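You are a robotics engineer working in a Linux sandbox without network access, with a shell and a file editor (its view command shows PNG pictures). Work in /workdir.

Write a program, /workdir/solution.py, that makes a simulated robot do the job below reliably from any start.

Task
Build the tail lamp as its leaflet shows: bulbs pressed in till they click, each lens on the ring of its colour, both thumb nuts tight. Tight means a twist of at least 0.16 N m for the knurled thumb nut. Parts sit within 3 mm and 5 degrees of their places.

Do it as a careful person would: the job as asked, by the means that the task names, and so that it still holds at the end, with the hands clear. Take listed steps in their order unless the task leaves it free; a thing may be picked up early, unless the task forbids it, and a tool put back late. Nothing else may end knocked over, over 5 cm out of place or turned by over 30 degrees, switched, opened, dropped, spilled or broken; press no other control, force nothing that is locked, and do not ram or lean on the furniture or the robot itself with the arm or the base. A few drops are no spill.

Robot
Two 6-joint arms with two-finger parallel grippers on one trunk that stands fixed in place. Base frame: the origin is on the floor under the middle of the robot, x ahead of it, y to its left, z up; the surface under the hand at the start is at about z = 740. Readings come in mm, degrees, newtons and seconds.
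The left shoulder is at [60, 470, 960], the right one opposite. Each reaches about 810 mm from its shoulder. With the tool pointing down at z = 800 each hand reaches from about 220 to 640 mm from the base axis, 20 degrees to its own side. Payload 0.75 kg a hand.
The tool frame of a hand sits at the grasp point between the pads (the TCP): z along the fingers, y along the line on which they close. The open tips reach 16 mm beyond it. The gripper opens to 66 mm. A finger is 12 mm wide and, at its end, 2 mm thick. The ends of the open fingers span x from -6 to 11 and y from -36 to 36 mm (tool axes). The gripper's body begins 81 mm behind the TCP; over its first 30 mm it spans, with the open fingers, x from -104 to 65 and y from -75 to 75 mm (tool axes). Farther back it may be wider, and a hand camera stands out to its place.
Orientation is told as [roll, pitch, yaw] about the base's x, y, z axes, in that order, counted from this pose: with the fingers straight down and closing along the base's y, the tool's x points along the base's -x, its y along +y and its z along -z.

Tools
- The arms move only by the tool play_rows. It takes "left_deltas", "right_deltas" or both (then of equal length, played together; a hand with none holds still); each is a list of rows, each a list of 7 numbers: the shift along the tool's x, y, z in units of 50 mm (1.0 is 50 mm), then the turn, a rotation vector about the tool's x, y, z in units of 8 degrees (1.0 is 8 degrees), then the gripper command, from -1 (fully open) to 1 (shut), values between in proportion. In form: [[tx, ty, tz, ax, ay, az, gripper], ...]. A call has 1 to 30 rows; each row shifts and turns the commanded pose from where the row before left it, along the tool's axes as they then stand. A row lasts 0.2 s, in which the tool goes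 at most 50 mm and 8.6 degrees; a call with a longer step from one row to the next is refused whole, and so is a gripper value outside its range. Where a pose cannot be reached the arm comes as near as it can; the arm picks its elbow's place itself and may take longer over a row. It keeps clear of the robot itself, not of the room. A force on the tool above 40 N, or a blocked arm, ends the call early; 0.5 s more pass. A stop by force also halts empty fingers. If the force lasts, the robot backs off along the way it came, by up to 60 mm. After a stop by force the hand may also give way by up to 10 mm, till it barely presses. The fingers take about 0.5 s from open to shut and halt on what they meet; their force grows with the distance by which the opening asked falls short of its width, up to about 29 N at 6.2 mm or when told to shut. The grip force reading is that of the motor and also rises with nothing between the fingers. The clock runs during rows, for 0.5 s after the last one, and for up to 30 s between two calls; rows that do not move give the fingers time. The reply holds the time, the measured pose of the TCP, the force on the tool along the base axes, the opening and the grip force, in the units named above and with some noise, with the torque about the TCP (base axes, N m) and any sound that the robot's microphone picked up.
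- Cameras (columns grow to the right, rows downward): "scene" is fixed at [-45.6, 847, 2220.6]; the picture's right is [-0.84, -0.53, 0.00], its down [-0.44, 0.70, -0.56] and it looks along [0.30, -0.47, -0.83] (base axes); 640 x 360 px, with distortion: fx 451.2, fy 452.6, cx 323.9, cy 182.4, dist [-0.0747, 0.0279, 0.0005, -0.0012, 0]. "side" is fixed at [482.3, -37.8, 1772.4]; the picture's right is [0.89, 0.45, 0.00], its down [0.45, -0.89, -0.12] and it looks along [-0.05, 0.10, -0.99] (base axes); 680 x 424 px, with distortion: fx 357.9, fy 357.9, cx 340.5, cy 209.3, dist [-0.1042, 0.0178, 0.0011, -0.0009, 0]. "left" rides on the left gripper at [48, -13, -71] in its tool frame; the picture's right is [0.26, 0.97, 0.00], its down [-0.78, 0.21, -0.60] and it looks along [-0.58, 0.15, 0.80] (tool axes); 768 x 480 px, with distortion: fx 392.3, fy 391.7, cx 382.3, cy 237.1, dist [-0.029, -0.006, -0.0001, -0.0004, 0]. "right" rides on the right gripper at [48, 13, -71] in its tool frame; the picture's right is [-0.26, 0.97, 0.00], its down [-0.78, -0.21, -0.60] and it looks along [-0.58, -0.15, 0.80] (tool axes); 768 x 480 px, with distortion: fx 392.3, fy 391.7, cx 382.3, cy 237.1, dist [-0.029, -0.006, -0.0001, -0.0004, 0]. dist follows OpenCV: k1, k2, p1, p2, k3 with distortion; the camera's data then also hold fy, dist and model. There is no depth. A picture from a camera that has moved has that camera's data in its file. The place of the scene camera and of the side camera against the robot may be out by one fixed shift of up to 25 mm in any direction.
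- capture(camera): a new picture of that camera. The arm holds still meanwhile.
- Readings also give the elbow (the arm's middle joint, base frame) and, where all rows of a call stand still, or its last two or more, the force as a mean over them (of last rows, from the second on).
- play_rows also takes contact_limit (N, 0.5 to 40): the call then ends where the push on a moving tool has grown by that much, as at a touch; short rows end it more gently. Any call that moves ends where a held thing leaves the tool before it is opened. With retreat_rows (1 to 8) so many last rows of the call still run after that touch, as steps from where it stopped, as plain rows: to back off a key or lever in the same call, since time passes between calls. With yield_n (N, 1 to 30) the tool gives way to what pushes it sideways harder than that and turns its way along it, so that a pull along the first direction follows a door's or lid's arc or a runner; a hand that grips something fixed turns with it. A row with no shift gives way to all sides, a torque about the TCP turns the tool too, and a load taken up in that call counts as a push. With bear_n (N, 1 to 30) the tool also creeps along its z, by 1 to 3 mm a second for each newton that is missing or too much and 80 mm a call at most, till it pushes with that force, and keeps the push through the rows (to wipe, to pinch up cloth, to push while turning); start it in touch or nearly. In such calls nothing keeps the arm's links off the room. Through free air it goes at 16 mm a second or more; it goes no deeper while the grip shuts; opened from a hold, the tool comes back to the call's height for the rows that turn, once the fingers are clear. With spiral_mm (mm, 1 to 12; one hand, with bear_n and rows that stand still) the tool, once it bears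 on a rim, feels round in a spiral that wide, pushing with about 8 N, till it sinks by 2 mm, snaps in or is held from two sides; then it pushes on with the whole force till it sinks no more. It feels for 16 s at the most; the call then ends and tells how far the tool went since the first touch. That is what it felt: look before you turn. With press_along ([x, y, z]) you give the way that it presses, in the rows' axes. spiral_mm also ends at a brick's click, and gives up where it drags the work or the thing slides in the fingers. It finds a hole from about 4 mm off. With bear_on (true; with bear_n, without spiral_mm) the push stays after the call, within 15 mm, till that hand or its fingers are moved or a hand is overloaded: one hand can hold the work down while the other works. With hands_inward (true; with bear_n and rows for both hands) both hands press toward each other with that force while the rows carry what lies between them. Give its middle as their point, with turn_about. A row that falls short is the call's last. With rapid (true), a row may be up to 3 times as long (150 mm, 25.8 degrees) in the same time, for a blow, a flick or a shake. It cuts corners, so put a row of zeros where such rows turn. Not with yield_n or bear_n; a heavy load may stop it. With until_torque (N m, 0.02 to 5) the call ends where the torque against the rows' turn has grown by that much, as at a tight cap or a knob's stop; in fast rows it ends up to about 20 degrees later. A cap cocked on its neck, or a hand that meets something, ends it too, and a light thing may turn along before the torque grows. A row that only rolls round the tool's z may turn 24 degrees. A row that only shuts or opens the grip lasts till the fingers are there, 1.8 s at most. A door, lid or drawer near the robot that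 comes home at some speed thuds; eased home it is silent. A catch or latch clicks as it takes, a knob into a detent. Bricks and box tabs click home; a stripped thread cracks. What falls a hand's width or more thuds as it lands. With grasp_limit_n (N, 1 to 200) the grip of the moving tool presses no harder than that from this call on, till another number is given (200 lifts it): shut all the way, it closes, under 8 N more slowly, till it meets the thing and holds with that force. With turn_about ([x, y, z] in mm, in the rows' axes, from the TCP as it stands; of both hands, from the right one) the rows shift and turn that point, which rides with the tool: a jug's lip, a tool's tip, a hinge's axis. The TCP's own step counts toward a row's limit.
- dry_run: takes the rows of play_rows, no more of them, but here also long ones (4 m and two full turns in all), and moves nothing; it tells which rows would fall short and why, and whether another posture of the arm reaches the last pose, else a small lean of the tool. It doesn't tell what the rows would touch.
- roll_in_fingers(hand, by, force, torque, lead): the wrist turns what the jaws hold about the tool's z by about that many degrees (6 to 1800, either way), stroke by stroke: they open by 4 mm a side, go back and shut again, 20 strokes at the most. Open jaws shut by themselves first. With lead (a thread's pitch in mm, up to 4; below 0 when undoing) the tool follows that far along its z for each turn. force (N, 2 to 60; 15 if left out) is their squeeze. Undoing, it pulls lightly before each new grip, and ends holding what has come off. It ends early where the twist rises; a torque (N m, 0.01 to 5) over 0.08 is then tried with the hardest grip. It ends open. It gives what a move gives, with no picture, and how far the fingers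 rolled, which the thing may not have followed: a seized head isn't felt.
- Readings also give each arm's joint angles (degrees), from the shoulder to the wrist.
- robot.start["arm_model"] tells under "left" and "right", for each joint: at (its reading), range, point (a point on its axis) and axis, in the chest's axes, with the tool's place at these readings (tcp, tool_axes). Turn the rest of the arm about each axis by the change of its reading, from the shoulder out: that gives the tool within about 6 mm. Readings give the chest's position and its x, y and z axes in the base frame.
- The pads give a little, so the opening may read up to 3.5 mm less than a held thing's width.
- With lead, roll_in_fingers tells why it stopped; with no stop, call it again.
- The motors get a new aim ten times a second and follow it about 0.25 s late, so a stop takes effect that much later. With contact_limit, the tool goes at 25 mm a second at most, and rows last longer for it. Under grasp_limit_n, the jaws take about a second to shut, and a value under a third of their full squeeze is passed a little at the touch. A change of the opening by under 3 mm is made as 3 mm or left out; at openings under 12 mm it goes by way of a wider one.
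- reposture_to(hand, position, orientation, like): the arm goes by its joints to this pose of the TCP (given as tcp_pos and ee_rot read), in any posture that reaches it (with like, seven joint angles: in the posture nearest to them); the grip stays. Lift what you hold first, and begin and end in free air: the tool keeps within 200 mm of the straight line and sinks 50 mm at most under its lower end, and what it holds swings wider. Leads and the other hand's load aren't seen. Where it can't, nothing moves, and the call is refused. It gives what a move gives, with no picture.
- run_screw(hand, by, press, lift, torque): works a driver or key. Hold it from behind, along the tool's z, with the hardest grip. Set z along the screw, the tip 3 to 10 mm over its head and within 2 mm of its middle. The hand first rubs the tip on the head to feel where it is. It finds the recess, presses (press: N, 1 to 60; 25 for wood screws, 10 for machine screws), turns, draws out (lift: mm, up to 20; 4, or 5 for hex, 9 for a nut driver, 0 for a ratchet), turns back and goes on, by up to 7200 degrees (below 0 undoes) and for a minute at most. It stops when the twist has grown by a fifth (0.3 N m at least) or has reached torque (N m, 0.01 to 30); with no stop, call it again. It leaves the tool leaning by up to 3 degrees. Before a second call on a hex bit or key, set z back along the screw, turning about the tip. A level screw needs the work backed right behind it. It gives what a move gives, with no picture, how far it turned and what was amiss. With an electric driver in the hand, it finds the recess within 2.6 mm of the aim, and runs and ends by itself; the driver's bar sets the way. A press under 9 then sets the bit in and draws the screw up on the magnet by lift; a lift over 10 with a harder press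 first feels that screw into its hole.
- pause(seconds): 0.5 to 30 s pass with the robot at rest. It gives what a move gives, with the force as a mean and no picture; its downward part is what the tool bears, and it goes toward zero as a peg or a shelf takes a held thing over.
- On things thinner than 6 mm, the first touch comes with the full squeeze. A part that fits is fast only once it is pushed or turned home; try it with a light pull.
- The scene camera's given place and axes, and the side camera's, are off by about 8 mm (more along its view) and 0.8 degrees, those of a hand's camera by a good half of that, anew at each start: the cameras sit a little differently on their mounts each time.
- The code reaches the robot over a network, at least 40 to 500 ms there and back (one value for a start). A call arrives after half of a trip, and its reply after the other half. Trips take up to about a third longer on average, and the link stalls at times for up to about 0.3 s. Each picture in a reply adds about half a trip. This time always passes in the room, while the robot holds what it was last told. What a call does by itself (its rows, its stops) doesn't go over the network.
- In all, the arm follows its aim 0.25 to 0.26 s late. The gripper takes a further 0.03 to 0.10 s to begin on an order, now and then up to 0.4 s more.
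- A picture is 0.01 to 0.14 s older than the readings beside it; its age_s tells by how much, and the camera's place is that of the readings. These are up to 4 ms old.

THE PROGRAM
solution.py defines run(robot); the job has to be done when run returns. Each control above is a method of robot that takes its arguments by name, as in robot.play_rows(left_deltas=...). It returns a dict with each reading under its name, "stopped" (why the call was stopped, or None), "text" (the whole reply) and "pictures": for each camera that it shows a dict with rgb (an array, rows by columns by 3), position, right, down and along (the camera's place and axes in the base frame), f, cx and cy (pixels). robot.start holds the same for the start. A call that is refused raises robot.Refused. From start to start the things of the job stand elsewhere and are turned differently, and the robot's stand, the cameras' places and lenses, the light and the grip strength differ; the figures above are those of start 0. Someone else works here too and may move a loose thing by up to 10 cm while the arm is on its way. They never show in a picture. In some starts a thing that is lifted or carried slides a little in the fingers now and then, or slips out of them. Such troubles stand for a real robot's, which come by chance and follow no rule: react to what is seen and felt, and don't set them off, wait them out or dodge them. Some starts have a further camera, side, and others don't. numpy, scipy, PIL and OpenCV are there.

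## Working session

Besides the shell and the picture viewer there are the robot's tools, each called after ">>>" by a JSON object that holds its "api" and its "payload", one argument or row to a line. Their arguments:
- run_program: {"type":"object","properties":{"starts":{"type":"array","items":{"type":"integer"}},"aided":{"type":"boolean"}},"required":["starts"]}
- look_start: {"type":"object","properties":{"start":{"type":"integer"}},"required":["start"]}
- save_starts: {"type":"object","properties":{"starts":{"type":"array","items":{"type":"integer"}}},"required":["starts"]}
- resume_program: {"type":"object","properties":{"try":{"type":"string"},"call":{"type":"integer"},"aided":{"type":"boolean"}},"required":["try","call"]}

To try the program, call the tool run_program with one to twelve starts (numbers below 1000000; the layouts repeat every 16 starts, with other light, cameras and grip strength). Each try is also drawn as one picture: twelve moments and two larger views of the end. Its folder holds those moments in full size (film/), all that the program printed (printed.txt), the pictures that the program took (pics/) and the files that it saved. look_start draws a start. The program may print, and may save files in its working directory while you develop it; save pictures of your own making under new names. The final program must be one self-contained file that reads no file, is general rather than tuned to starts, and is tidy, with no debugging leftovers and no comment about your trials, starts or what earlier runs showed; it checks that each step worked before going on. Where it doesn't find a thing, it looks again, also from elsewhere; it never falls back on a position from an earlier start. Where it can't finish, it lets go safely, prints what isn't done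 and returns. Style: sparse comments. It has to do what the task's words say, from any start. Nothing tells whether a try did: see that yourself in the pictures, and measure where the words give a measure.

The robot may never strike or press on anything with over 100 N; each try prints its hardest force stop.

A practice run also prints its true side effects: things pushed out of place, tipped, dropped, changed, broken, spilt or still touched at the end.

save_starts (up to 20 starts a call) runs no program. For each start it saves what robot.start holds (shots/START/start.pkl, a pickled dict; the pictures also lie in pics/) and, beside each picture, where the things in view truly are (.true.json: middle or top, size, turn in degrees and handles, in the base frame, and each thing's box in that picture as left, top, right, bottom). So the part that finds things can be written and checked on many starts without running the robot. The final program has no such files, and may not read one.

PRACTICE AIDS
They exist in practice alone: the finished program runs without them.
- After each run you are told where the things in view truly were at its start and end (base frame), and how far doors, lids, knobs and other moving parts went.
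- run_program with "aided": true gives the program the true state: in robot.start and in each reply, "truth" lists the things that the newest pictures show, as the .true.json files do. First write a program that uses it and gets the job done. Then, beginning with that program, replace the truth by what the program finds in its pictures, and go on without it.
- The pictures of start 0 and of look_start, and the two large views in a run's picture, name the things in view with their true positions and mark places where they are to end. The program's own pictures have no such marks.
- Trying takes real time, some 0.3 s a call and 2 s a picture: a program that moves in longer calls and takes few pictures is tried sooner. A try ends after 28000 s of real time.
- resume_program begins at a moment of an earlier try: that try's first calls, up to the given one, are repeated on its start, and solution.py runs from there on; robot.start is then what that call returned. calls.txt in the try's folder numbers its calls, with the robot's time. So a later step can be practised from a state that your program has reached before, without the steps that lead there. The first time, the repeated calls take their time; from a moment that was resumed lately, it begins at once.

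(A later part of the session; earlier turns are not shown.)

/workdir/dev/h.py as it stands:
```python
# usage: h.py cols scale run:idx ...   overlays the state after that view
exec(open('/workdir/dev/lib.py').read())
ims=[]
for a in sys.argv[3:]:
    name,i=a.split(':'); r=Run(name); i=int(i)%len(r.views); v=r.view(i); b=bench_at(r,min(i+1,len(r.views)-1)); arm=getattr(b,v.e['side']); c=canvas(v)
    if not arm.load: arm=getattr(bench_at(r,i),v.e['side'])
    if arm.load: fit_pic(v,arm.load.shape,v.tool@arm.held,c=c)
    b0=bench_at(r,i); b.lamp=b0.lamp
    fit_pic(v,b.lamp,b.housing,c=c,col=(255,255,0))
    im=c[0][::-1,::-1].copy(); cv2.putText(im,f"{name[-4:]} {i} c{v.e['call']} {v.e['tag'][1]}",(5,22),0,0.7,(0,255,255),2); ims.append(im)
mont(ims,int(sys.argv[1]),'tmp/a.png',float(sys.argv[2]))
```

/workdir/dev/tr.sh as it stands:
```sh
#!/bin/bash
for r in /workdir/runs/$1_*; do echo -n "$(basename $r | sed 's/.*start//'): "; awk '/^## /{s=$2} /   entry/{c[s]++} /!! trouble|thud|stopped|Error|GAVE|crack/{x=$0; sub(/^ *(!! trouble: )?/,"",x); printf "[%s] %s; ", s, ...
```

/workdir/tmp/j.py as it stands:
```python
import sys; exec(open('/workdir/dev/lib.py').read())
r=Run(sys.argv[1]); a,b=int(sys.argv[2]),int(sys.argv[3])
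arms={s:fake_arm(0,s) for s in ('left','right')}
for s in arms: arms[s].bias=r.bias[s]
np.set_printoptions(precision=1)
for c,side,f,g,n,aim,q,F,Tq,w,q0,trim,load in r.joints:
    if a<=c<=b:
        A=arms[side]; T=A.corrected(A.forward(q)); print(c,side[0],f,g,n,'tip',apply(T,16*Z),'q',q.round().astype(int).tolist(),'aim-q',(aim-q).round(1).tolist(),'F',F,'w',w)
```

>>> {"api": "run_program", "payload": {
  "starts": [94,96,97,99,100,101,102,103,104,108,109,110]
}}

```text
start 94: the program ran to its end; ended at 1306 s after 830 calls; force stops 0; side effects: none; picture: runs/036_start94/film.png
truly, at the start (base frame, mm): tail lamp housing middle [446.0, 65.0, 757.0], turned -94.0 degrees; lamp reflector middle [592.0, 287.0, 750.0], turned 135.0 degrees; orange lens middle [464.0, -172.0, 765.0], turned 79.0 degrees; lamp reflector middle [509.0, 329.0, 750.0], turned -22.0 degrees; red lens middle [275.0, -224.0, 765.0], turned 118.0 degrees; lamp reflector middle [370.0, 374.0, 750.0], turned -33.0 degrees; white lens middle [416.0, -313.0, 765.0], turned -102.0 degrees; chrome bezel middle [552.0, 31.0, 752.0], turned -94.0 degrees; wedge bulb middle [497.0, 407.0, 750.0], turned -30.0 degrees; wedge bulb middle [333.0, 265.0, 750.0], turned -141.0 degrees; wedge bulb middle [347.0, -77.0, 750.0], turned -112.0 degrees; knurled thumb nut middle [399.0, -150.0, 747.0], turned -48.0 degrees; knurled thumb nut middle [301.0, -67.0, 747.0], turned -85.0 degrees; tail lamp leaflet middle [756.0, 116.0, 873.0], turned -98.0 degrees
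truly, at the end (base frame, mm): tail lamp housing middle [453.0, 80.0, 757.0], turned -100.0 degrees; lamp reflector middle [472.0, 149.0, 766.0], turned 117.0 degrees; orange lens middle [472.0, 149.0, 781.0], turned 133.0 degrees; lamp reflector middle [460.0, 78.0, 766.0], turned -58.0 degrees; red lens middle [460.0, 79.0, 781.0], turned 36.0 degrees; lamp reflector middle [447.0, 7.0, 766.0], turned -10.0 degrees; white lens middle [447.0, 7.0, 781.0], turned -39.0 degrees; chrome bezel middle [460.0, 79.0, 763.0], turned -100.0 degrees; wedge bulb middle [460.0, 78.0, 779.0], turned -100.0 degrees; wedge bulb middle [448.0, 7.0, 779.0], turned 79.0 degrees; wedge bulb middle [472.0, 149.0, 779.0], turned -99.0 degrees; knurled thumb nut middle [437.0, -56.0, 774.0], turned -57.0 degrees; knurled thumb nut middle [483.0, 212.0, 774.0], turned 165.0 degrees; dirty filter middle [414.0, -475.0, 762.0], turned -91.0 degrees; wing nut middle [371.0, -647.0, 873.0], turned -94.0 degrees; air cleaner lid middle [367.0, -707.0, 866.0], turned -94.0 degrees
truly, parts that move: blue kit box left lid wing turns from 90 (shut) to 0 (open) degrees: 0 at the start, 0 to 0 on the way, 0 at the end; blue kit box left back ear turns from 90 (shut) to 0 (open) degrees: 0 at the start, 0 to 0 on the way, 0 at the end
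== checkpoint end call 830 view 149 clock 1306.2
ALL DONE, troubles: 0
calls 830 pictures 149 clock 1306.2 real 3355 cpu 59

start 96: the program ran to its end; ended at 1684 s after 931 calls; force stops 0; side effects: none; picture: runs/036_start96/film.png
truly, at the start (base frame, mm): tail lamp housing middle [496.0, 61.0, 757.0], turned -92.0 degrees; lamp reflector middle [423.0, 276.0, 750.0], turned 88.0 degrees; orange lens middle [574.0, -297.0, 765.0], turned 123.0 degrees; lamp reflector middle [515.0, 296.0, 750.0], turned -14.0 degrees; red lens middle [330.0, -144.0, 765.0], turned 9.0 degrees; lamp reflector middle [603.0, 305.0, 750.0], turned 42.0 degrees; white lens middle [427.0, -238.0, 765.0], turned 146.0 degrees; chrome bezel middle [612.0, 57.0, 752.0], turned -92.0 degrees; wedge bulb middle [444.0, 404.0, 750.0], turned 142.0 degrees; wedge bulb middle [524.0, 369.0, 750.0], turned -45.0 degrees; wedge bulb middle [321.0, 137.0, 750.0], turned 105.0 degrees; knurled thumb nut middle [401.0, -114.0, 747.0], turned -56.0 degrees; knurled thumb nut middle [411.0, 27.0, 747.0], turned 27.0 degrees
truly, at the end (base frame, mm): tail lamp housing middle [503.0, 59.0, 757.0], turned -92.0 degrees; lamp reflector middle [510.0, 59.0, 766.0], turned 40.0 degrees; orange lens middle [512.0, 131.0, 781.0], turned 140.0 degrees; lamp reflector middle [512.0, 131.0, 766.0], turned -24.0 degrees; red lens middle [511.0, 59.0, 781.0], turned 85.0 degrees; lamp reflector middle [508.0, -12.0, 766.0], turned 42.0 degrees; white lens middle [509.0, -13.0, 781.0], turned 116.0 degrees; chrome bezel middle [510.0, 60.0, 763.0], turned -92.0 degrees; wedge bulb middle [510.0, 59.0, 779.0], turned -90.0 degrees; wedge bulb middle [512.0, 131.0, 779.0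], turned -91.0 degrees; wedge bulb middle [508.0, -13.0, 779.0], turned 89.0 degrees; knurled thumb nut middle [506.0, -77.0, 774.0], turned -85.0 degrees; knurled thumb nut middle [514.0, 195.0, 774.0], turned -67.0 degrees; wing nut middle [455.0, -628.0, 873.0], turned -92.0 degrees; dirty filter middle [492.0, -454.0, 762.0], turned -89.0 degrees; air cleaner lid middle [452.0, -688.0, 866.0], turned -92.0 degrees
truly, parts that move: blue kit box left side turns from 90 (shut) to 0 (open) degrees: 0 at the start, 0 to 0 on the way, 0 at the end; blue kit box left lid wing turns from 90 (shut) to 0 (open) degrees: 0 at the start, 0 to 0 on the way, 0 at the end
== checkpoint end call 931 view 173 clock 1684.3
ALL DONE, troubles: 0
calls 931 pictures 173 clock 1684.3 real 3887 cpu 193

start 97: the program ran to its end; ended at 1100 s after 798 calls; force stops 0; side effects: none; picture: runs/036_start97/film.png
truly, at the start (base frame, mm): tail lamp housing middle [477.0, -10.0, 757.0], turned -86.0 degrees; lamp reflector middle [330.0, 180.0, 750.0], turned 38.0 degrees; orange lens middle [560.0, -214.0, 765.0], turned -8.0 degrees; lamp reflector middle [582.0, 216.0, 750.0], turned -169.0 degrees; red lens middle [409.0, -250.0, 765.0], turned -6.0 degrees; lamp reflector middle [425.0, 240.0, 750.0], turned 116.0 degrees; white lens middle [331.0, -139.0, 765.0], turned -42.0 degrees; chrome bezel middle [582.0, 5.0, 752.0], turned -87.0 degrees; wedge bulb middle [441.0, 316.0, 750.0], turned -134.0 degrees; wedge bulb middle [363.0, -41.0, 750.0], turned -85.0 degrees; wedge bulb middle [384.0, -335.0, 750.0], turned -119.0 degrees; knurled thumb nut middle [332.0, -211.0, 747.0], turned 1.0 degrees; knurled thumb nut middle [314.0, -56.0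, 747.0], turned 38.0 degrees; tail lamp leaflet middle [739.0, 102.0, 873.0], turned -89.0 degrees
truly, at the end (base frame, mm): tail lamp housing middle [481.0, 4.0, 757.0], turned -87.0 degrees; lamp reflector middle [488.0, 5.0, 766.0], turned 99.0 degrees; orange lens middle [484.0, 76.0, 781.0], turned 52.0 degrees; lamp reflector middle [492.0, -67.0, 766.0], turned -170.0 degrees; red lens middle [488.0, 5.0, 781.0], turned -38.0 degrees; lamp reflector middle [484.0, 76.0, 766.0], turned 101.0 degrees; white lens middle [492.0, -67.0, 781.0], turned -44.0 degrees; chrome bezel middle [487.0, 5.0, 763.0], turned -87.0 degrees; wedge bulb middle [488.0, 5.0, 779.0], turned 94.0 degrees; wedge bulb middle [484.0, 77.0, 779.0], turned -88.0 degrees; wedge bulb middle [491.0, -67.0, 779.0], turned 92.0 degrees; knurled thumb nut middle [495.0, -131.0, 774.0], turned -37.0 degrees; knurled thumb nut middle [481.0, 140.0, 774.0], turned -40.0 degrees; dirty filter middle [506.0, -515.0, 762.0], turned -84.0 degrees; wing nut middle [485.0, -691.0, 873.0], turned -87.0 degrees
truly, parts that move: blue kit box left lid wing turns from 90 (shut) to 0 (open) degrees: 0 at the start, 0 to 0 on the way, 0 at the end; blue kit box left back ear turns from 90 (shut) to 0 (open) degrees: 0 at the start, 0 to 0 on the way, 0 at the end
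== checkpoint end call 798 view 146 clock 1100.2
ALL DONE, troubles: 1
calls 798 pictures 146 clock 1100.2 real 2712 cpu 53

start 99: the program ran to its end; ended at 1075 s after 769 calls; force stops 0; side effects: none; picture: runs/036_start99/film.png
truly, at the start (base frame, mm): tail lamp housing middle [450.0, 29.0, 757.0], turned -100.0 degrees; lamp reflector middle [396.0, 257.0, 750.0], turned -116.0 degrees; orange lens middle [319.0, -369.0, 765.0], turned -96.0 degrees; lamp reflector middle [422.0, 342.0, 750.0], turned 99.0 degrees; red lens middle [481.0, -259.0, 765.0], turned -86.0 degrees; lamp reflector middle [616.0, 298.0, 750.0], turned 154.0 degrees; white lens middle [386.0, -281.0, 765.0], turned -172.0 degrees; chrome bezel middle [571.0, 1.0, 752.0], turned -96.0 degrees; wedge bulb middle [612.0, 193.0, 750.0], turned -82.0 degrees; wedge bulb middle [343.0, -21.0, 750.0], turned -142.0 degrees; wedge bulb middle [276.0, -224.0, 750.0], turned 4.0 degrees; knurled thumb nut middle [518.0, -178.0, 747.0], turned -157.0 degrees; knurled thumb nut middle [289.0, -135.0, 747.0], turned 113.0 degrees; dirty filter middle [420.0, -501.0, 762.0], turned -93.0 degrees; kit box leaflet middle [664.0, -380.0, 873.0], turned 84.0 degrees
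truly, at the end (base frame, mm): tail lamp housing middle [452.0, 30.0, 757.0], turned -104.0 degrees; lamp reflector middle [441.0, -41.0, 766.0], turned -177.0 degrees; orange lens middle [475.0, 98.0, 781.0], turned -173.0 degrees; lamp reflector middle [476.0, 99.0, 766.0], turned 85.0 degrees; red lens middle [458.0, 28.0, 781.0], turned -119.0 degrees; lamp reflector middle [458.0, 28.0, 766.0], turned 120.0 degrees; white lens middle [441.0, -42.0, 781.0], turned 162.0 degrees; chrome bezel middle [459.0, 29.0, 763.0], turned -104.0 degrees; wedge bulb middle [441.0, -41.0, 779.0], turned 75.0 degrees; wedge bulb middle [458.0, 29.0, 779.0], turned -103.0 degrees; wedge bulb middle [476.0, 99.0, 779.0], turned -104.0 degrees; knurled thumb nut middle [426.0, -103.0, 774.0], turned 118.0 degrees; knurled thumb nut middle [491.0, 161.0, 774.0], turned 36.0 degrees; dirty filter middle [420.0, -501.0, 762.0], turned -93.0 degrees; wing nut middle [372.0, -672.0, 873.0], turned -96.0 degrees; kit box leaflet middle [664.0, -380.0, 873.0], turned 84.0 degrees
truly, parts that move: blue kit box left back ear turns from 90 (shut) to 0 (open) degrees: 0 at the start, 0 to 0 on the way, 0 at the end; blue kit box left lid wing turns from 90 (shut) to 0 (open) degrees: 0 at the start, 0 to 0 on the way, 0 at the end
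== checkpoint end call 769 view 147 clock 1074.9
ALL DONE, troubles: 0
calls 769 pictures 147 clock 1074.9 real 2671 cpu 56

start 100: the program ran to its end; ended at 1324 s after 815 calls; force stops 0; side effects: none; picture: runs/036_start100/film.png
truly, at the start (base frame, mm): tail lamp housing middle [482.0, -51.0, 757.0], turned -90.0 degrees; lamp reflector middle [435.0, 272.0, 750.0], turned -107.0 degrees; orange lens middle [536.0, -296.0, 765.0], turned -162.0 degrees; lamp reflector middle [516.0, 300.0, 750.0], turned 82.0 degrees; red lens middle [355.0, -280.0, 765.0], turned 75.0 degrees; lamp reflector middle [594.0, 310.0, 750.0], turned -70.0 degrees; white lens middle [415.0, -364.0, 765.0], turned 88.0 degrees; chrome bezel middle [586.0, 1.0, 752.0], turned -90.0 degrees; wedge bulb middle [313.0, -134.0, 750.0], turned -76.0 degrees; wedge bulb middle [556.0, 222.0, 750.0], turned 127.0 degrees; wedge bulb middle [318.0, 316.0, 750.0], turned 66.0 degrees; knurled thumb nut middle [392.0, 148.0, 747.0], turned 177.0 degrees; knurled thumb nut middle [296.0, -15.0, 747.0], turned 42.0 degrees; dirty filter middle [482.0, -513.0, 762.0], turned -87.0 degrees; kit box leaflet middle [714.0, -370.0, 873.0], turned 90.0 degrees
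truly, at the end (base frame, mm): tail lamp housing middle [488.0, -33.0, 757.0], turned -94.0 degrees; lamp reflector middle [490.0, -106.0, 766.0], turned -111.0 degrees; orange lens middle [501.0, 39.0, 781.0], turned -91.0 degrees; lamp reflector middle [495.0, -33.0, 766.0], turned 94.0 degrees; red lens middle [496.0, -33.0, 781.0], turned 147.0 degrees; lamp reflector middle [500.0, 38.0, 766.0], turned -106.0 degrees; white lens middle [489.0, -106.0, 781.0], turned 115.0 degrees; chrome bezel middle [495.0, -34.0, 763.0], turned -94.0 degrees; wedge bulb middle [500.0, 38.0, 779.0], turned -93.0 degrees; wedge bulb middle [490.0, -106.0, 779.0], turned 85.0 degrees; wedge bulb middle [495.0, -34.0, 779.0], turned 86.0 degrees; knurled thumb nut middle [505.0, 102.0, 774.0], turned 58.0 degrees; knurled thumb nut middle [486.0, -169.0, 774.0], turned -15.0 degrees; dirty filter middle [482.0, -513.0, 762.0], turned -87.0 degrees; wing nut middle [451.0, -688.0, 873.0], turned -90.0 degrees; air cleaner lid middle [450.0, -748.0, 866.0], turned -90.0 degrees
truly, parts that move: blue kit box left lid wing turns from 90 (shut) to 0 (open) degrees: 0 at the start, 0 to 0 on the way, 0 at the end; blue kit box left back ear turns from 90 (shut) to 0 (open) degrees: 0 at the start, 0 to 0 on the way, 0 at the end
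== checkpoint end call 815 view 145 clock 1323.6
ALL DONE, troubles: 0
calls 815 pictures 145 clock 1323.6 real 3017 cpu 56

start 101: the program ran to its end; ended at 1187 s after 797 calls; force stops 0; side effects: none; picture: runs/036_start101/film.png
truly, at the start (base frame, mm): tail lamp housing middle [419.0, 106.0, 757.0], turned -86.0 degrees; lamp reflector middle [516.0, 361.0, 750.0], turned 178.0 degrees; orange lens middle [453.0, -194.0, 765.0], turned -72.0 degrees; lamp reflector middle [305.0, 334.0, 750.0], turned 36.0 degrees; red lens middle [312.0, -195.0, 765.0], turned -81.0 degrees; lamp reflector middle [405.0, 460.0, 750.0], turned -76.0 degrees; white lens middle [323.0, -103.0, 765.0], turned 135.0 degrees; chrome bezel middle [522.0, 131.0, 752.0], turned -84.0 degrees; wedge bulb middle [259.0, 100.0, 750.0], turned -67.0 degrees; wedge bulb middle [316.0, 60.0, 750.0], turned -94.0 degrees; wedge bulb middle [236.0, 440.0, 750.0], turned 66.0 degrees; knurled thumb nut middle [459.0, 300.0, 747.0], turned -172.0 degrees; knurled thumb nut middle [470.0, -108.0, 747.0], turned 98.0 degrees; tail lamp leaflet middle [693.0, 287.0, 873.0], turned -79.0 degrees; dirty filter middle [474.0, -392.0, 762.0], turned -81.0 degrees; kit box leaflet middle [690.0, -224.0, 873.0], turned 96.0 degrees
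truly, at the end (base frame, mm): tail lamp housing middle [419.0, 107.0, 757.0], turned -94.0 degrees; lamp reflector middle [422.0, 35.0, 766.0], turned 127.0 degrees; orange lens middle [431.0, 178.0, 781.0], turned -21.0 degrees; lamp reflector middle [431.0, 178.0, 766.0], turned 13.0 degrees; red lens middle [426.0, 107.0, 781.0], turned -134.0 degrees; white lens middle [423.0, 35.0, 781.0], turned 82.0 degrees; chrome bezel middle [426.0, 107.0, 763.0], turned -94.0 degrees; wedge bulb middle [426.0, 107.0, 779.0], turned -94.0 degrees; wedge bulb middle [431.0, 178.0, 779.0], turned -94.0 degrees; wedge bulb middle [422.0, 35.0, 779.0], turned 86.0 degrees; knurled thumb nut middle [434.0, 242.0, 774.0], turned 64.0 degrees; knurled thumb nut middle [418.0, -29.0, 774.0], turned 79.0 degrees; wing nut middle [462.0, -569.0, 873.0], turned -84.0 degrees; dirty filter middle [474.0, -392.0, 762.0], turned -81.0 degrees; air cleaner lid middle [468.0, -629.0, 866.0], turned -84.0 degrees; new filter middle [468.0, -629.0, 836.0], turned -84.0 degrees
truly, parts that move: blue kit box left lid wing turns from 90 (shut) to 0 (open) degrees: 0 at the start, 0 to 0 on the way, 0 at the end; blue kit box left back ear turns from 90 (shut) to 0 (open) degrees: 0 at the start, 0 to 0 on the way, 0 at the end
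== checkpoint end call 797 view 151 clock 1187.3
ALL DONE, troubles: 1
calls 797 pictures 151 clock 1187.3 real 3029 cpu 46

start 102: the program ran to its end; ended at 1357 s after 968 calls; force stops 0; side effects: none; picture: runs/036_start102/film.png
truly, at the start (base frame, mm): tail lamp housing middle [491.0, 126.0, 757.0], turned -90.0 degrees; lamp reflector middle [334.0, 346.0, 750.0], turned 29.0 degrees; orange lens middle [375.0, -33.0, 765.0], turned 125.0 degrees; lamp reflector middle [508.0, 431.0, 750.0], turned 17.0 degrees; red lens middle [386.0, -174.0, 765.0], turned -84.0 degrees; lamp reflector middle [433.0, 343.0, 750.0], turned -104.0 degrees; white lens middle [485.0, -144.0, 765.0], turned 88.0 degrees; chrome bezel middle [612.0, 114.0, 752.0], turned -86.0 degrees; wedge bulb middle [555.0, 334.0, 750.0], turned -81.0 degrees; wedge bulb middle [413.0, 432.0, 750.0], turned 92.0 degrees; wedge bulb middle [324.0, 271.0, 750.0], turned -84.0 degrees; knurled thumb nut middle [491.0, 358.0, 747.0], turned 92.0 degrees; knurled thumb nut middle [440.0, -249.0, 747.0], turned -106.0 degrees; tail lamp leaflet middle [799.0, 248.0, 873.0], turned -93.0 degrees
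truly, at the end (base frame, mm): tail lamp housing middle [504.0, 122.0, 757.0], turned -90.0 degrees; lamp reflector middle [511.0, 122.0, 766.0], turned 17.0 degrees; orange lens middle [511.0, 193.0, 781.0], turned 152.0 degrees; lamp reflector middle [512.0, 194.0, 766.0], turned -13.0 degrees; red lens middle [511.0, 121.0, 781.0], turned -55.0 degrees; lamp reflector middle [511.0, 50.0, 766.0], turned -76.0 degrees; white lens middle [511.0, 50.0, 781.0], turned 56.0 degrees; chrome bezel middle [510.0, 122.0, 763.0], turned -90.0 degrees; wedge bulb middle [511.0, 122.0, 779.0], turned -90.0 degrees; wedge bulb middle [511.0, 194.0, 779.0], turned -90.0 degrees; wedge bulb middle [511.0, 50.0, 779.0], turned -90.0 degrees; knurled thumb nut middle [511.0, 258.0, 774.0], turned -38.0 degrees; knurled thumb nut middle [511.0, -14.0, 774.0], turned -123.0 degrees; wing nut middle [529.0, -583.0, 873.0], turned -86.0 degrees; dirty filter middle [547.0, -406.0, 762.0], turned -83.0 degrees; air cleaner lid middle [533.0, -643.0, 866.0], turned -86.0 degrees
== checkpoint end call 968 view 164 clock 1356.6
ALL DONE, troubles: 1
calls 968 pictures 164 clock 1356.6 real 3298 cpu 77

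start 103: the program ran to its end; ended at 1092 s after 764 calls; force stops 0; side effects: none; picture: runs/036_start103/film.png
truly, at the start (base frame, mm): tail lamp housing middle [415.0, 26.0, 757.0], turned -82.0 degrees; lamp reflector middle [274.0, 45.0, 750.0], turned -147.0 degrees; orange lens middle [326.0, -245.0, 765.0], turned 41.0 degrees; lamp reflector middle [228.0, 348.0, 750.0], turned 176.0 degrees; red lens middle [295.0, -131.0, 765.0], turned -148.0 degrees; lamp reflector middle [364.0, 309.0, 750.0], turned 174.0 degrees; white lens middle [508.0, -210.0, 765.0], turned 158.0 degrees; chrome bezel middle [513.0, 150.0, 752.0], turned -84.0 degrees; wedge bulb middle [438.0, 347.0, 750.0], turned 141.0 degrees; wedge bulb middle [313.0, -51.0, 750.0], turned -134.0 degrees; wedge bulb middle [378.0, 218.0, 750.0], turned -40.0 degrees; knurled thumb nut middle [372.0, 386.0, 747.0], turned 78.0 degrees; knurled thumb nut middle [254.0, -58.0, 747.0], turned -116.0 degrees; dirty filter middle [469.0, -373.0, 762.0], turned -81.0 degrees; kit box leaflet middle [683.0, -204.0, 873.0], turned 96.0 degrees
truly, at the end (base frame, mm): tail lamp housing middle [404.0, 33.0, 757.0], turned -93.0 degrees; lamp reflector middle [415.0, 104.0, 766.0], turned -149.0 degrees; orange lens middle [415.0, 105.0, 781.0], turned -15.0 degrees; lamp reflector middle [408.0, -40.0, 766.0], turned -119.0 degrees; red lens middle [411.0, 32.0, 781.0], turned 158.0 degrees; lamp reflector middle [412.0, 32.0, 766.0], turned 133.0 degrees; white lens middle [410.0, -40.0, 781.0], turned 165.0 degrees; chrome bezel middle [412.0, 32.0, 763.0], turned -93.0 degrees; wedge bulb middle [408.0, -39.0, 779.0], turned 86.0 degrees; wedge bulb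 middle [415.0, 104.0, 779.0], turned -91.0 degrees; wedge bulb middle [411.0, 32.0, 779.0], turned 86.0 degrees; knurled thumb nut middle [418.0, 168.0, 774.0], turned -68.0 degrees; knurled thumb nut middle [444.0, -269.0, 751.0], turned 99.0 degrees; dirty filter middle [469.0, -373.0, 762.0], turned -81.0 degrees; kit box leaflet middle [683.0, -204.0, 873.0], turned 96.0 degrees; tail lamp leaflet middle [723.0, 275.0, 873.0], turned -90.0 degrees
truly, parts that move: blue kit box left lid wing turns from 90 (shut) to 0 (open) degrees: 0 at the start, 0 to 0 on the way, 0 at the end; blue kit box left side turns from 90 (shut) to 0 (open) degrees: 0 at the start, 0 to 0 on the way, 0 at the end; blue kit box left back ear turns from 90 (shut) to 0 (open) degrees: 0 at the start, 0 to 0 on the way, 0 at the end
!! trouble: the nut was not seen on its stud
GAVE UP tightening the right nut the nut was not seen on its stud
calls 764 pictures 143 clock 1092.3 real 2380 cpu 59

start 104: the program ran to its end; ended at 1273 s after 868 calls; force stops 0; side effects: none; picture: runs/036_start104/film.png
truly, at the start (base frame, mm): tail lamp housing middle [422.0, -55.0, 757.0], turned -91.0 degrees; lamp reflector middle [260.0, 202.0, 750.0], turned -117.0 degrees; orange lens middle [500.0, -296.0, 765.0], turned -71.0 degrees; lamp reflector middle [355.0, 208.0, 750.0], turned 49.0 degrees; red lens middle [260.0, -211.0, 765.0], turned -121.0 degrees; lamp reflector middle [454.0, 255.0, 750.0], turned -45.0 degrees; white lens middle [465.0, -422.0, 765.0], turned -106.0 degrees; chrome bezel middle [524.0, -63.0, 752.0], turned -90.0 degrees; wedge bulb middle [453.0, 138.0, 750.0], turned 144.0 degrees; wedge bulb middle [366.0, -333.0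, 750.0], turned 111.0 degrees; wedge bulb middle [301.0, -86.0, 750.0], turned -48.0 degrees; knurled thumb nut middle [374.0, -261.0, 747.0], turned -46.0 degrees; knurled thumb nut middle [315.0, 124.0, 747.0], turned 168.0 degrees; tail lamp leaflet middle [726.0, 83.0, 873.0], turned -93.0 degrees; kit box leaflet middle [653.0, -434.0, 873.0], turned 90.0 degrees
truly, at the end (base frame, mm): tail lamp housing middle [429.0, -48.0, 757.0], turned -97.0 degrees; lamp reflector middle [436.0, -49.0, 766.0], turned -52.0 degrees; orange lens middle [445.0, 22.0, 781.0], turned -13.0 degrees; lamp reflector middle [427.0, -120.0, 766.0], turned 105.0 degrees; red lens middle [436.0, -50.0, 781.0], turned -126.0 degrees; lamp reflector middle [445.0, 23.0, 766.0], turned -62.0 degrees; white lens middle [427.0, -120.0, 781.0], turned -82.0 degrees; chrome bezel middle [436.0, -49.0, 763.0], turned -97.0 degrees; wedge bulb middle [444.0, 23.0, 779.0], turned -97.0 degrees; wedge bulb middle [427.0, -120.0, 779.0], turned 82.0 degrees; knurled thumb nut middle [419.0, -184.0, 774.0], turned -103.0 degrees; knurled thumb nut middle [452.0, 86.0, 774.0], turned 87.0 degrees; dirty filter middle [421.0, -577.0, 762.0], turned -87.0 degrees; wing nut middle [390.0, -752.0, 873.0], turned -90.0 degrees; kit box leaflet middle [653.0, -434.0, 873.0], turned 90.0 degrees
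truly, parts that move: blue kit box left lid wing turns from 90 (shut) to 0 (open) degrees: 0 at the start, 0 to 0 on the way, 0 at the end; blue kit box left back ear turns from 90 (shut) to 0 (open) degrees: 0 at the start, 0 to 0 on the way, 0 at the end
== checkpoint end call 868 view 150 clock 1272.6
ALL DONE, troubles: 0
calls 868 pictures 150 clock 1272.6 real 3238 cpu 56

start 108: the program ran to its end; ended at 1551 s after 1141 calls; force stops 0; side effects: none; picture: runs/036_start108/film.png
truly, at the start (base frame, mm): tail lamp housing middle [465.0, -107.0, 757.0], turned -93.0 degrees; lamp reflector middle [517.0, 136.0, 750.0], turned 4.0 degrees; orange lens middle [403.0, -363.0, 765.0], turned 166.0 degrees; lamp reflector middle [426.0, 219.0, 750.0], turned 151.0 degrees; red lens middle [351.0, -216.0, 765.0], turned -160.0 degrees; lamp reflector middle [592.0, 81.0, 750.0], turned 173.0 degrees; white lens middle [533.0, -432.0, 765.0], turned 74.0 degrees; chrome bezel middle [587.0, -114.0, 752.0], turned -93.0 degrees; wedge bulb middle [506.0, 210.0, 750.0], turned 158.0 degrees; wedge bulb middle [318.0, 192.0, 750.0], turned -114.0 degrees; wedge bulb middle [391.0, 89.0, 750.0], turned 142.0 degrees; knurled thumb nut middle [305.0, -376.0, 747.0], turned 157.0 degrees; knurled thumb nut middle [480.0, -341.0, 747.0], turned 38.0 degrees; kit box leaflet middle [696.0, -491.0, 873.0], turned 87.0 degrees; dirty filter middle [456.0, -622.0, 762.0], turned -90.0 degrees; tail lamp leaflet middle [761.0, 7.0, 873.0], turned -98.0 degrees
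truly, at the end (base frame, mm): tail lamp housing middle [471.0, -102.0, 757.0], turned -93.0 degrees; lamp reflector middle [475.0, -175.0, 766.0], turned 35.0 degrees; orange lens middle [482.0, -30.0, 781.0], turned -105.0 degrees; lamp reflector middle [478.0, -102.0, 766.0], turned 64.0 degrees; red lens middle [479.0, -102.0, 781.0], turned -160.0 degrees; lamp reflector middle [481.0, -30.0, 766.0], turned 159.0 degrees; white lens middle [476.0, -175.0, 781.0], turned 45.0 degrees; chrome bezel middle [478.0, -103.0, 763.0], turned -93.0 degrees; wedge bulb middle [481.0, -31.0, 779.0], turned 87.0 degrees; wedge bulb middle [475.0, -175.0, 779.0], turned 86.0 degrees; knurled thumb nut middle [472.0, -239.0, 774.0], turned 82.0 degrees; knurled thumb nut middle [484.0, 33.0, 774.0], turned -148.0 degrees; dirty filter middle [456.0, -622.0, 762.0], turned -90.0 degrees; wing nut middle [416.0, -795.0, 873.0], turned -93.0 degrees; kit box leaflet middle [696.0, -491.0, 873.0], turned 87.0 degrees
truly, parts that move: blue kit box left back ear turns from 90 (shut) to 0 (open) degrees: 0 at the start, 0 to 0 on the way, 0 at the end; blue kit box left lid wing turns from 90 (shut) to 0 (open) degrees: 0 at the start, 0 to 0 on the way, 0 at the end
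== checkpoint end call 1141 view 179 clock 1551.1
ALL DONE, troubles: 2
calls 1141 pictures 179 clock 1551.1 real 4387 cpu 68

start 109: the program ran to its end; ended at 1240 s after 785 calls; force stops 0; side effects: none; picture: runs/036_start109/film.png
truly, at the start (base frame, mm): tail lamp housing middle [392.0, 103.0, 757.0], turned -84.0 degrees; lamp reflector middle [260.0, 329.0, 750.0], turned 178.0 degrees; orange lens middle [509.0, -132.0, 765.0], turned 26.0 degrees; lamp reflector middle [414.0, 318.0, 750.0], turned 107.0 degrees; red lens middle [406.0, -120.0, 765.0], turned 155.0 degrees; lamp reflector middle [391.0, 405.0, 750.0], turned 37.0 degrees; white lens middle [348.0, -254.0, 765.0], turned 4.0 degrees; chrome bezel middle [505.0, 110.0, 752.0], turned -85.0 degrees; wedge bulb middle [217.0, 410.0, 750.0], turned 2.0 degrees; wedge bulb middle [330.0, -146.0, 750.0], turned -115.0 degrees; wedge bulb middle [327.0, 384.0, 750.0], turned 93.0 degrees; knurled thumb nut middle [273.0, -176.0, 747.0], turned -148.0 degrees; knurled thumb nut middle [274.0, 78.0, 747.0], turned 179.0 degrees; dirty filter middle [455.0, -412.0, 762.0], turned -82.0 degrees; tail lamp leaflet middle [644.0, 230.0, 873.0], turned -85.0 degrees; kit box leaflet middle [671.0, -245.0, 873.0], turned 95.0 degrees
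truly, at the end (base frame, mm): tail lamp housing middle [399.0, 112.0, 757.0], turned -89.0 degrees; lamp reflector middle [407.0, 41.0, 766.0], turned -102.0 degrees; orange lens middle [404.0, 184.0, 781.0], turned 5.0 degrees; lamp reflector middle [406.0, 113.0, 766.0], turned 72.0 degrees; red lens middle [405.0, 113.0, 781.0], turned -151.0 degrees; lamp reflector middle [405.0, 185.0, 766.0], turned 0.0 degrees; white lens middle [408.0, 40.0, 781.0], turned 90.0 degrees; chrome bezel middle [405.0, 112.0, 763.0], turned -89.0 degrees; wedge bulb middle [406.0, 113.0, 779.0], turned -87.0 degrees; wedge bulb middle [404.0, 185.0, 779.0], turned -87.0 degrees; wedge bulb middle [408.0, 41.0, 779.0], turned 91.0 degrees; knurled thumb nut middle [409.0, -23.0, 774.0], turned 178.0 degrees; knurled thumb nut middle [403.0, 249.0, 774.0], turned 99.0 degrees; wing nut middle [442.0, -589.0, 873.0], turned -85.0 degrees; dirty filter middle [455.0, -412.0, 762.0], turned -82.0 degrees; air cleaner lid middle [447.0, -649.0, 866.0], turned -85.0 degrees
truly, parts that move: blue kit box left lid wing turns from 90 (shut) to 0 (open) degrees: 0 at the start, 0 to 0 on the way, 0 at the end; blue kit box left back ear turns from 90 (shut) to 0 (open) degrees: 0 at the start, 0 to 0 on the way, 0 at the end
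== checkpoint end call 785 view 144 clock 1240.3
ALL DONE, troubles: 0
calls 785 pictures 144 clock 1240.3 real 3081 cpu 52

start 110: the program ran to its end; ended at 1475 s after 861 calls; force stops 0; side effects: none; picture: runs/036_start110/film.png
truly, at the start (base frame, mm): tail lamp housing middle [446.0, 65.0, 757.0], turned -94.0 degrees; lamp reflector middle [592.0, 287.0, 750.0], turned 135.0 degrees; orange lens middle [464.0, -172.0, 765.0], turned 79.0 degrees; lamp reflector middle [509.0, 329.0, 750.0], turned -22.0 degrees; red lens middle [275.0, -224.0, 765.0], turned 118.0 degrees; lamp reflector middle [370.0, 374.0, 750.0], turned -33.0 degrees; white lens middle [416.0, -313.0, 765.0], turned -102.0 degrees; chrome bezel middle [552.0, 31.0, 752.0], turned -94.0 degrees; wedge bulb middle [497.0, 406.0, 750.0], turned -30.0 degrees; wedge bulb middle [333.0, 265.0, 750.0], turned -141.0 degrees; wedge bulb middle [347.0, -77.0, 750.0], turned -112.0 degrees; knurled thumb nut middle [399.0, -150.0, 747.0], turned -48.0 degrees; knurled thumb nut middle [301.0, -67.0, 747.0], turned -85.0 degrees
truly, at the end (base frame, mm): tail lamp housing middle [451.0, 73.0, 757.0], turned -99.0 degrees; lamp reflector middle [470.0, 143.0, 766.0], turned 120.0 degrees; orange lens middle [469.0, 142.0, 781.0], turned 134.0 degrees; lamp reflector middle [458.0, 72.0, 766.0], turned -67.0 degrees; red lens middle [458.0, 71.0, 781.0], turned 38.0 degrees; lamp reflector middle [446.0, 1.0, 766.0], turned 11.0 degrees; white lens middle [447.0, 1.0, 781.0], turned -34.0 degrees; chrome bezel middle [457.0, 72.0, 763.0], turned -99.0 degrees; wedge bulb middle [447.0, 1.0, 779.0], turned 81.0 degrees; wedge bulb middle [458.0, 72.0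, 779.0], turned -99.0 degrees; wedge bulb middle [469.0, 143.0, 779.0], turned -99.0 degrees; knurled thumb nut middle [437.0, -63.0, 774.0], turned -77.0 degrees; knurled thumb nut middle [479.0, 206.0, 774.0], turned 178.0 degrees; dirty filter middle [414.0, -475.0, 762.0], turned -91.0 degrees; wing nut middle [371.0, -647.0, 873.0], turned -94.0 degrees; air cleaner lid middle [367.0, -707.0, 866.0], turned -94.0 degrees
truly, parts that move: blue kit box left lid wing turns from 90 (shut) to 0 (open) degrees: 0 at the start, 0 to 0 on the way, 0 at the end; blue kit box left back ear turns from 90 (shut) to 0 (open) degrees: 0 at the start, 0 to 0 on the way, 0 at the end
== checkpoint end call 861 view 159 clock 1474.4
ALL DONE, troubles: 1
calls 861 pictures 159 clock 1474.4 real 3579 cpu 61
```

```bash
cd /workdir; dev/tr.sh 036; sed -n '/^## 13/,$p' runs/036_start103/out.txt | cut -c1-170 | head -70
```

```text
100:  e7×2 DONE
101: [1] the reflector is not where it was;  DONE
102: [1] the reflector is not where it was;  e5×2 e9×2 DONE
103: [14] the nut was not gripped; [14] the nut was not seen on its stud; [14] the nut was not seen on its stud; [14] the nut was not seen on its stud; [14] the nut was not seen on its stud; [14] GAVE UP tightening the right nut the nut was not seen on its stud;  e7×2 FAILED
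104:  e1×2 DONE
108: [14] the left arm did not get there; [14] the left arm did not get there;  DONE
109:  e5×2 DONE
110: [3] the reflector is not where it was;  e11×2 DONE
94:  DONE
96:  DONE
97: [8] the red lens is not where it was;  DONE
99:  e4×2 DONE
## 13 starting the right nut
   plans [(5.9, 1.0)]
  view 123 c630 r take start_nut
   spot nut None 0.98 0.98 [ 1.08 -0.11  0.  ]
  view 124 c632 r take start_nut
   spot nut None 0.97 0.97 [0.05 0.33 0.  ]
   grasp error [-0.29 -0.3  -0.57 -0.7   0.55 -0.07] [-0.1  0.9  0.7]
   width 22.0 [0.13 0.43 0.88]
  view 125 c638 r look_at_load approach
   refit [1.0]   in hand 1.0 [ 0.47 -0.18  0.67  0.53 -0.62 -0.03]
   refit [0.83]   lamp 0.83 [ 0.09  0.01  0.13 -0.    0.01  0.27]
  view 126 c640 r look_at_load insert
   refit [1.0]   in hand 1.0 [-0.16 -0.25  0.29 -0.45  0.26 -0.  ]
   refit [0.89]   lamp 0.89 [-0.04 -0.21 -0.23  0.01  0.01 -0.23]
  view 127 c642 r look_at_load insert
   refit [0.99]   in hand 0.99 [ 0.09  0.13  0.06  0.33 -0.38 -0.  ]
   refit [0.89]   lamp 0.89 [ 0.03  0.07 -0.24  0.01 -0.01 -0.06]
   entry [ 1.59  0.07  0.15  0.78  0.12 -0.12] [ 0.7  0.2 -0.9]
  view 128 c656 r look_at_load has_caught
   refit [0.96]   in hand 0.96 [-0.06 -0.29 -0.27 -0.14  0.2  -0.01]
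   refit [0.54, 0.82]   lamp 0.82 [ 1.52  1.64 -0.3   0.01 -0.06 -1.08]
   caught 1.9656582108553813
== checkpoint 14 call 658 view 129 clock 908.0
## 14 tightening the right nut
  view 129 c660 l straddle tighten_nut
   refit [0.44, 0.88]   lamp 0.88 [-4.45 -1.04 -0.15  0.07 -0.01 -0.15]
   grasp error [-0.64 -0.45 -0.63 -0.11  0.22 -0.27] [-3.4  2.8  1.5]
  view 130 c665 r stroke tighten_nut
   refit [0.35, 0.39, 0.4, 0.73]   nut 0.73 [-16.67   0.84  -0.24]
   grasp error [ 0.29  0.63  0.25 -0.48  0.19 -0.03] [ 2.7  2.4 -0.3]
   width 0.0 [-0.46 -0.51 -1.17]
!! trouble: the nut was not gripped
  view 131 c682 l find_lamp attempt
   refit [0.8]   lamp 0.8 [-7.82 -2.19 -0.   -0.01  0.02 -3.95]
  view 132 c686 l straddle tighten_nut
   refit [0.88]   lamp 0.88 [ 0.32 -0.25 -0.07  0.02  0.02  0.1 ]
   grasp error [-0.38 -0.23 -0.17 -0.64  0.55  0.38] [ 0.4 -0.6 -0.9]
  view 133 c696 r stroke tighten_nut
   refit [0.18, 0.54, 0.53, 0.55]   nut 0.55 [6.82 2.11 0.01]
!! trouble: the nut was not seen on its stud
  view 134 c707 l find_lamp attempt
   refit [0.79]   lamp 0.79 [-0.41  0.45  0.1   0.    0.01 -0.08]
  view 135 c711 l straddle tighten_nut
   refit [0.85]   lamp 0.85 [ 0.28 -0.46 -0.36  0.03  0.02  0.1 ]
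   grasp error [ 0.37  0.16 -0.78 -0.17 -0.04  0.11] [-1.9  1.5  1.6]
  view 136 c716 r stroke tighten_nut
   refit [0.21, 0.54, 0.57, 0.53]   nut 0.57 [ 6.26  1.97 -0.8 ]
!! trouble: the nut was not seen on its stud
  view 137 c727 l find_lamp attempt
   refit [0.79]   lamp 0.79 [-0.29  0.57  0.06 -0.    0.01 -0.11]
  view 138 c731 l straddle tighten_nut
   refit [0.87]   lamp 0.87 [ 0.55 -0.61 -0.07  0.03  0.02  0.1 ]
   grasp error [-0.74  0.19 -0.88  0.15  0.32 -0.43] [ 1.2  0.6 -0.6]
  view 139 c738 r stroke tighten_nut
   refit [0.18, 0.58, 0.58, 0.58]   nut 0.58 [ 6.04  2.09 -0.23]
!! trouble: the nut was not seen on its stud
  view 140 c749 l find_lamp attempt
   refit [0.79]   lamp 0.79 [-0.6   0.37  0.15 -0.    0.01 -0.08]
  view 141 c753 l straddle tighten_nut
   refit [0.87]   lamp 0.87 [ 0.53 -0.25 -0.45  0.02  0.02  0.08]
   grasp error [-0.24 -1.07 -0.97 -0.65  0.37  0.48] [-1.3  0.7 -0.4]
  view 142 c764 r stroke tighten_nut
   refit [0.19, 0.55, 0.54, 0.5]   nut 0.55 [ 6.24  1.97 -0.22]
!! trouble: the nut was not seen on its stud
GAVE UP tightening the right nut the nut was not seen on its stud
```

```bash
cd /workdir && python dev/h.py 2 0.8 036_start103:127 036_start103:128 036_start103:130 036_start103:133; python tmp/j.py 036_start103 641 672 | cut -c1-170; grep -h "caught" runs/03[0-6]*/out.txt | awk '{printf "%.1f ",$2}'
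```

```text
641 r move insert 4 tip [ 450.7 -105.3  784.4] q [43, 46, 68, 1, 67, -1] aim-q [0.3, 0.5, -0.6, -0.3, -0.2, 0.3] F [0.8 0.  1.3] w 22.0
643 r move insert 2 tip [ 452.4 -103.2  782.1] q [43, 47, 68, 2, 67, -1] aim-q [0.4, 0.5, -1.1, -0.4, -0.2, 0.2] F [-1.8 -2.2  1.4] w 22.0
644 r move insert 2 tip [ 449.2 -103.8  778.3] q [44, 47, 68, 1, 67, -1] aim-q [0.2, 0.5, -0.4, -0.4, -0.3, 0.1] F [-1.5 -2.1 -0.1] w 22.0
645 r settle insert 2 tip [ 449.7 -103.7  777.7] q [44, 47, 68, 1, 67, -1] aim-q [0.2, -0.4, -0.9, -0.6, -0.3, 0.1] F [-0.3 -0.2 -0.9] w 22.0
646 r settle insert 2 tip [ 450.3 -103.2  778.6] q [44, 47, 68, 1, 67, -1] aim-q [0.2, -0.4, -1.1, -0.7, -0.3, 0.1] F [-1.2 -1.6 -0.8] w 22.0
647 r settle insert 2 tip [ 449.7 -104.1  778.8] q [44, 47, 68, 1, 67, -1] aim-q [0.1, -0.4, -0.7, -0.5, -0.4, 0.1] F [-1.1  0.1 -1. ] w 22.0
648 r settle insert 2 tip [ 449.2 -102.2  778.7] q [44, 47, 68, 1, 67, -1] aim-q [-0.0, -0.4, -0.7, -0.2, -0.4, -0.2] F [ 1.4  2.1 -0.2] w 22.0
649 r settle insert 2 tip [ 449.5 -104.4  776.8] q [44, 47, 68, 0, 67, -1] aim-q [-0.1, -0.4, -1.2, -0.3, 0.1, 0.1] F [ 3.5  3.7 -1.1] w 22.0
650 r settle insert 2 tip [ 449.4 -104.4  776.8] q [44, 47, 68, 1, 67, -1] aim-q [-0.1, -0.4, -1.6, 0.0, 0.3, -0.1] F [ 2.2  1.6 -1.1] w 22.0
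651 r settle insert 2 tip [ 449.6 -103.   778.4] q [44, 47, 68, 1, 67, -1] aim-q [-0.1, -0.5, -1.3, -0.1, -0.0, -0.1] F [-1.2 -0.6 -1.5] w 22.0
652 r settle insert 2 tip [ 449.1 -103.8  778.9] q [44, 47, 67, 1, 67, -1] aim-q [-0.1, -0.4, -0.8, -0.5, -0.5, 0.0] F [ 0.7  0.2 -0.9] w 22.0
653 r move insert 4 tip [ 448.7 -102.8  776.5] q [44, 47, 68, 2, 67, -1] aim-q [-0.3, 0.8, -0.5, -0.3, -0.9, -0.2] F [-4.1 -3.1  6.3] w 22.0
654 r roll_to start_nut 12 tip [ 455.4 -107.1  776.5] q [43, 47, 68, 2, 66, 162] aim-q [0.5, 0.8, -0.4, -0.2, -0.5, 0.8] F [-2.1 -2.3  8.7] w 22.0
655 r move has_caught 4 tip [ 450.8 -109.3  778.8] q [43, 46, 69, 2, 66, 162] aim-q [0.4, -1.5, 0.1, -0.4, -1.1, 0.6] F [ 4.7  3.4 -2.1] w 22.0
657 r move has_caught 3 tip [ 455.2 -105.6  777.6] q [43, 47, 68, 2, 66, 162] aim-q [-0.1, 0.6, -1.4, -0.6, -0.1, 0.1] F [-3.3 -3.4  0.9] w 22.0
658 r set_opening start_nut 3 tip [ 456.3 -105.5  778.1] q [43, 47, 67, 2, 67, 162] aim-q [-0.0, 0.5, -0.9, -0.4, -0.5, 0.1] F [-3.6 -3.2  0.6] w 34.0
659 l move travel 14 tip [432.3 182.7 841. ] q [31, 22, 103, 22, 46, -68] aim-q [-0.1, -0.6, 0.0, 0.3, -0.7, -1.6] F [-2.4  2.1  0.8] w 45.5
661 l move straddle 3 tip [431.1 160.1 789.7] q [34, 29, 103, 25, 38, -70] aim-q [-0.1, -0.6, 0.1, 0.7, -0.7, -1.8] F [-3.8  1.   1.8] w 45.5
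662 l move reach 4 tip [431.3 148.5 763.4] q [35, 33, 101, 27, 35, -71] aim-q [-0.2, -0.4, -0.1, 0.7, -0.5, -2.1] F [-3.4  2.8  1.5] w 45.5
663 l set_opening tighten_nut 3 tip [431.5 147.9 763.3] q [35, 34, 101, 27, 35, -71] aim-q [-0.2, -0.5, 0.1, 0.5, -0.5, -1.8] F [-2.5  2.1  1.4] w 33.5
664 r roll_to stroke 16 tip [ 457.7 -106.   776.7] q [43, 48, 67, 1, 66, -163] aim-q [0.1, 0.3, -1.0, -0.3, -0.1, 0.0] F [-1.2 -1.9  0.7] w 34.0
666 r move reach 4 tip [ 432.9 -106.4  776.9] q [45, 44, 74, 1, 63, -161] aim-q [0.2, -0.8, -1.1, -0.2, 0.2, 0.2] F [ 4.3  3.4 -1.9] w 34.0
667 r settle reach 2 tip [ 432.4 -105.2  776.8] q [45, 44, 74, 2, 63, -161] aim-q [-0.0, -0.2, -0.5, 0.0, -0.3, 0.0] F [ 2.4  1.9 -0.4] w 34.0
668 r settle reach 2 tip [ 431.6 -106.1  775. ] q [45, 44, 74, 2, 63, -161] aim-q [0.0, -0.3, -0.6, -0.3, -0.4, 0.0] F [ 2.7  2.4 -0.3] w 34.0
669 r relax stroke 1 tip [ 431.5 -106.1  775. ] q [45, 44, 74, 2, 63, -161] aim-q [-0.0, -0.2, -1.0, -0.2, -0.2, -0.1] F [-0.1  0.6 -2.4] w 34.0
670 r set_opening squeeze 3 tip [ 430.8 -106.9  775.2] q [45, 44, 74, 2, 63, -161] aim-q [-0.0, -0.1, -1.1, -0.2, -0.4, -0.1] F [-0.5 -0.5 -1.2] w 0.0
671 r set_opening squeeze 3 tip [ 430.6 -106.5  775.2] q [45, 44, 74, 2, 63, -161] aim-q [-0.0, -0.1, -1.1, -0.3, -0.3, -0.0] F [ 0.3  0.1 -0.9] w 36.0
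672 l free_hands attempt 1 tip [431.3 147.6 763.2] q [35, 34, 101, 27, 35, -71] aim-q [-0.2, -0.5, 0.1, 0.5, -0.4, -1.9] F [-2.2  1.8  1. ] w 33.5
110.0 0.4 132.0 0.4 117.0 2.6 136.0 0.9 105.0 1.5 104.0 1.3 123.0 0.7 105.0 0.2 124.0 2.0 107.0 0.5 130.0 1.5 121.0 0.8 148.0 0.3 114.0 0.5 138.0 0.3 125.0 1.0 151.0 0.7 106.0 0.6 125.0 1.5 110.0 0.5 143.0 0.6 141.0 0.5 169.0 24.5 173.0 0.7 115.0 0.5 148.0 0.4 116.0 0.7 136.0 0.4 116.0 0.9 138.0 0.3 113.0 1.4 132.0 0.2 113.0 1.0 139.0 0.5 113.0 1.0 133.0 2.0 108.0 0.5 129.0 0.4 117.0 0.6 138.0 0.1 122.0 0.4 144.0 0.2 117.0 1.5 143.0 1.1 110.0 1.2 132.0 1.9 122.0 0.7 142.0 0.5 112.0 1.0 143.0 0.2 119.0 0.9 145.0 0.7 112.0 1.4 134.0 0.4 111.0 0.6 130.0 0.1 110.0 2.0 130.0 0.2 111.0 1.4 130.0 2.3 114.0 0.1 133.0 0.6 110.0 0.3 130.0 0.3 112.0 0.5 134.0 0.6 124.0 0.4 147.0 1.0 108.0 0.1 128.0 2.0 114.0 0.7 133.0 0.3 114.0 0.8 141.0 2.2 108.0 2.4 129.0 0.7 117.0 11.7 121.0 0.2 144.0 0.6 113.0 0.4 135.0 0.6 131.0 1.2 155.0 0.4 113.0 0.9 132.0 1.7 114.0 0.3 133.0 0.5 
```

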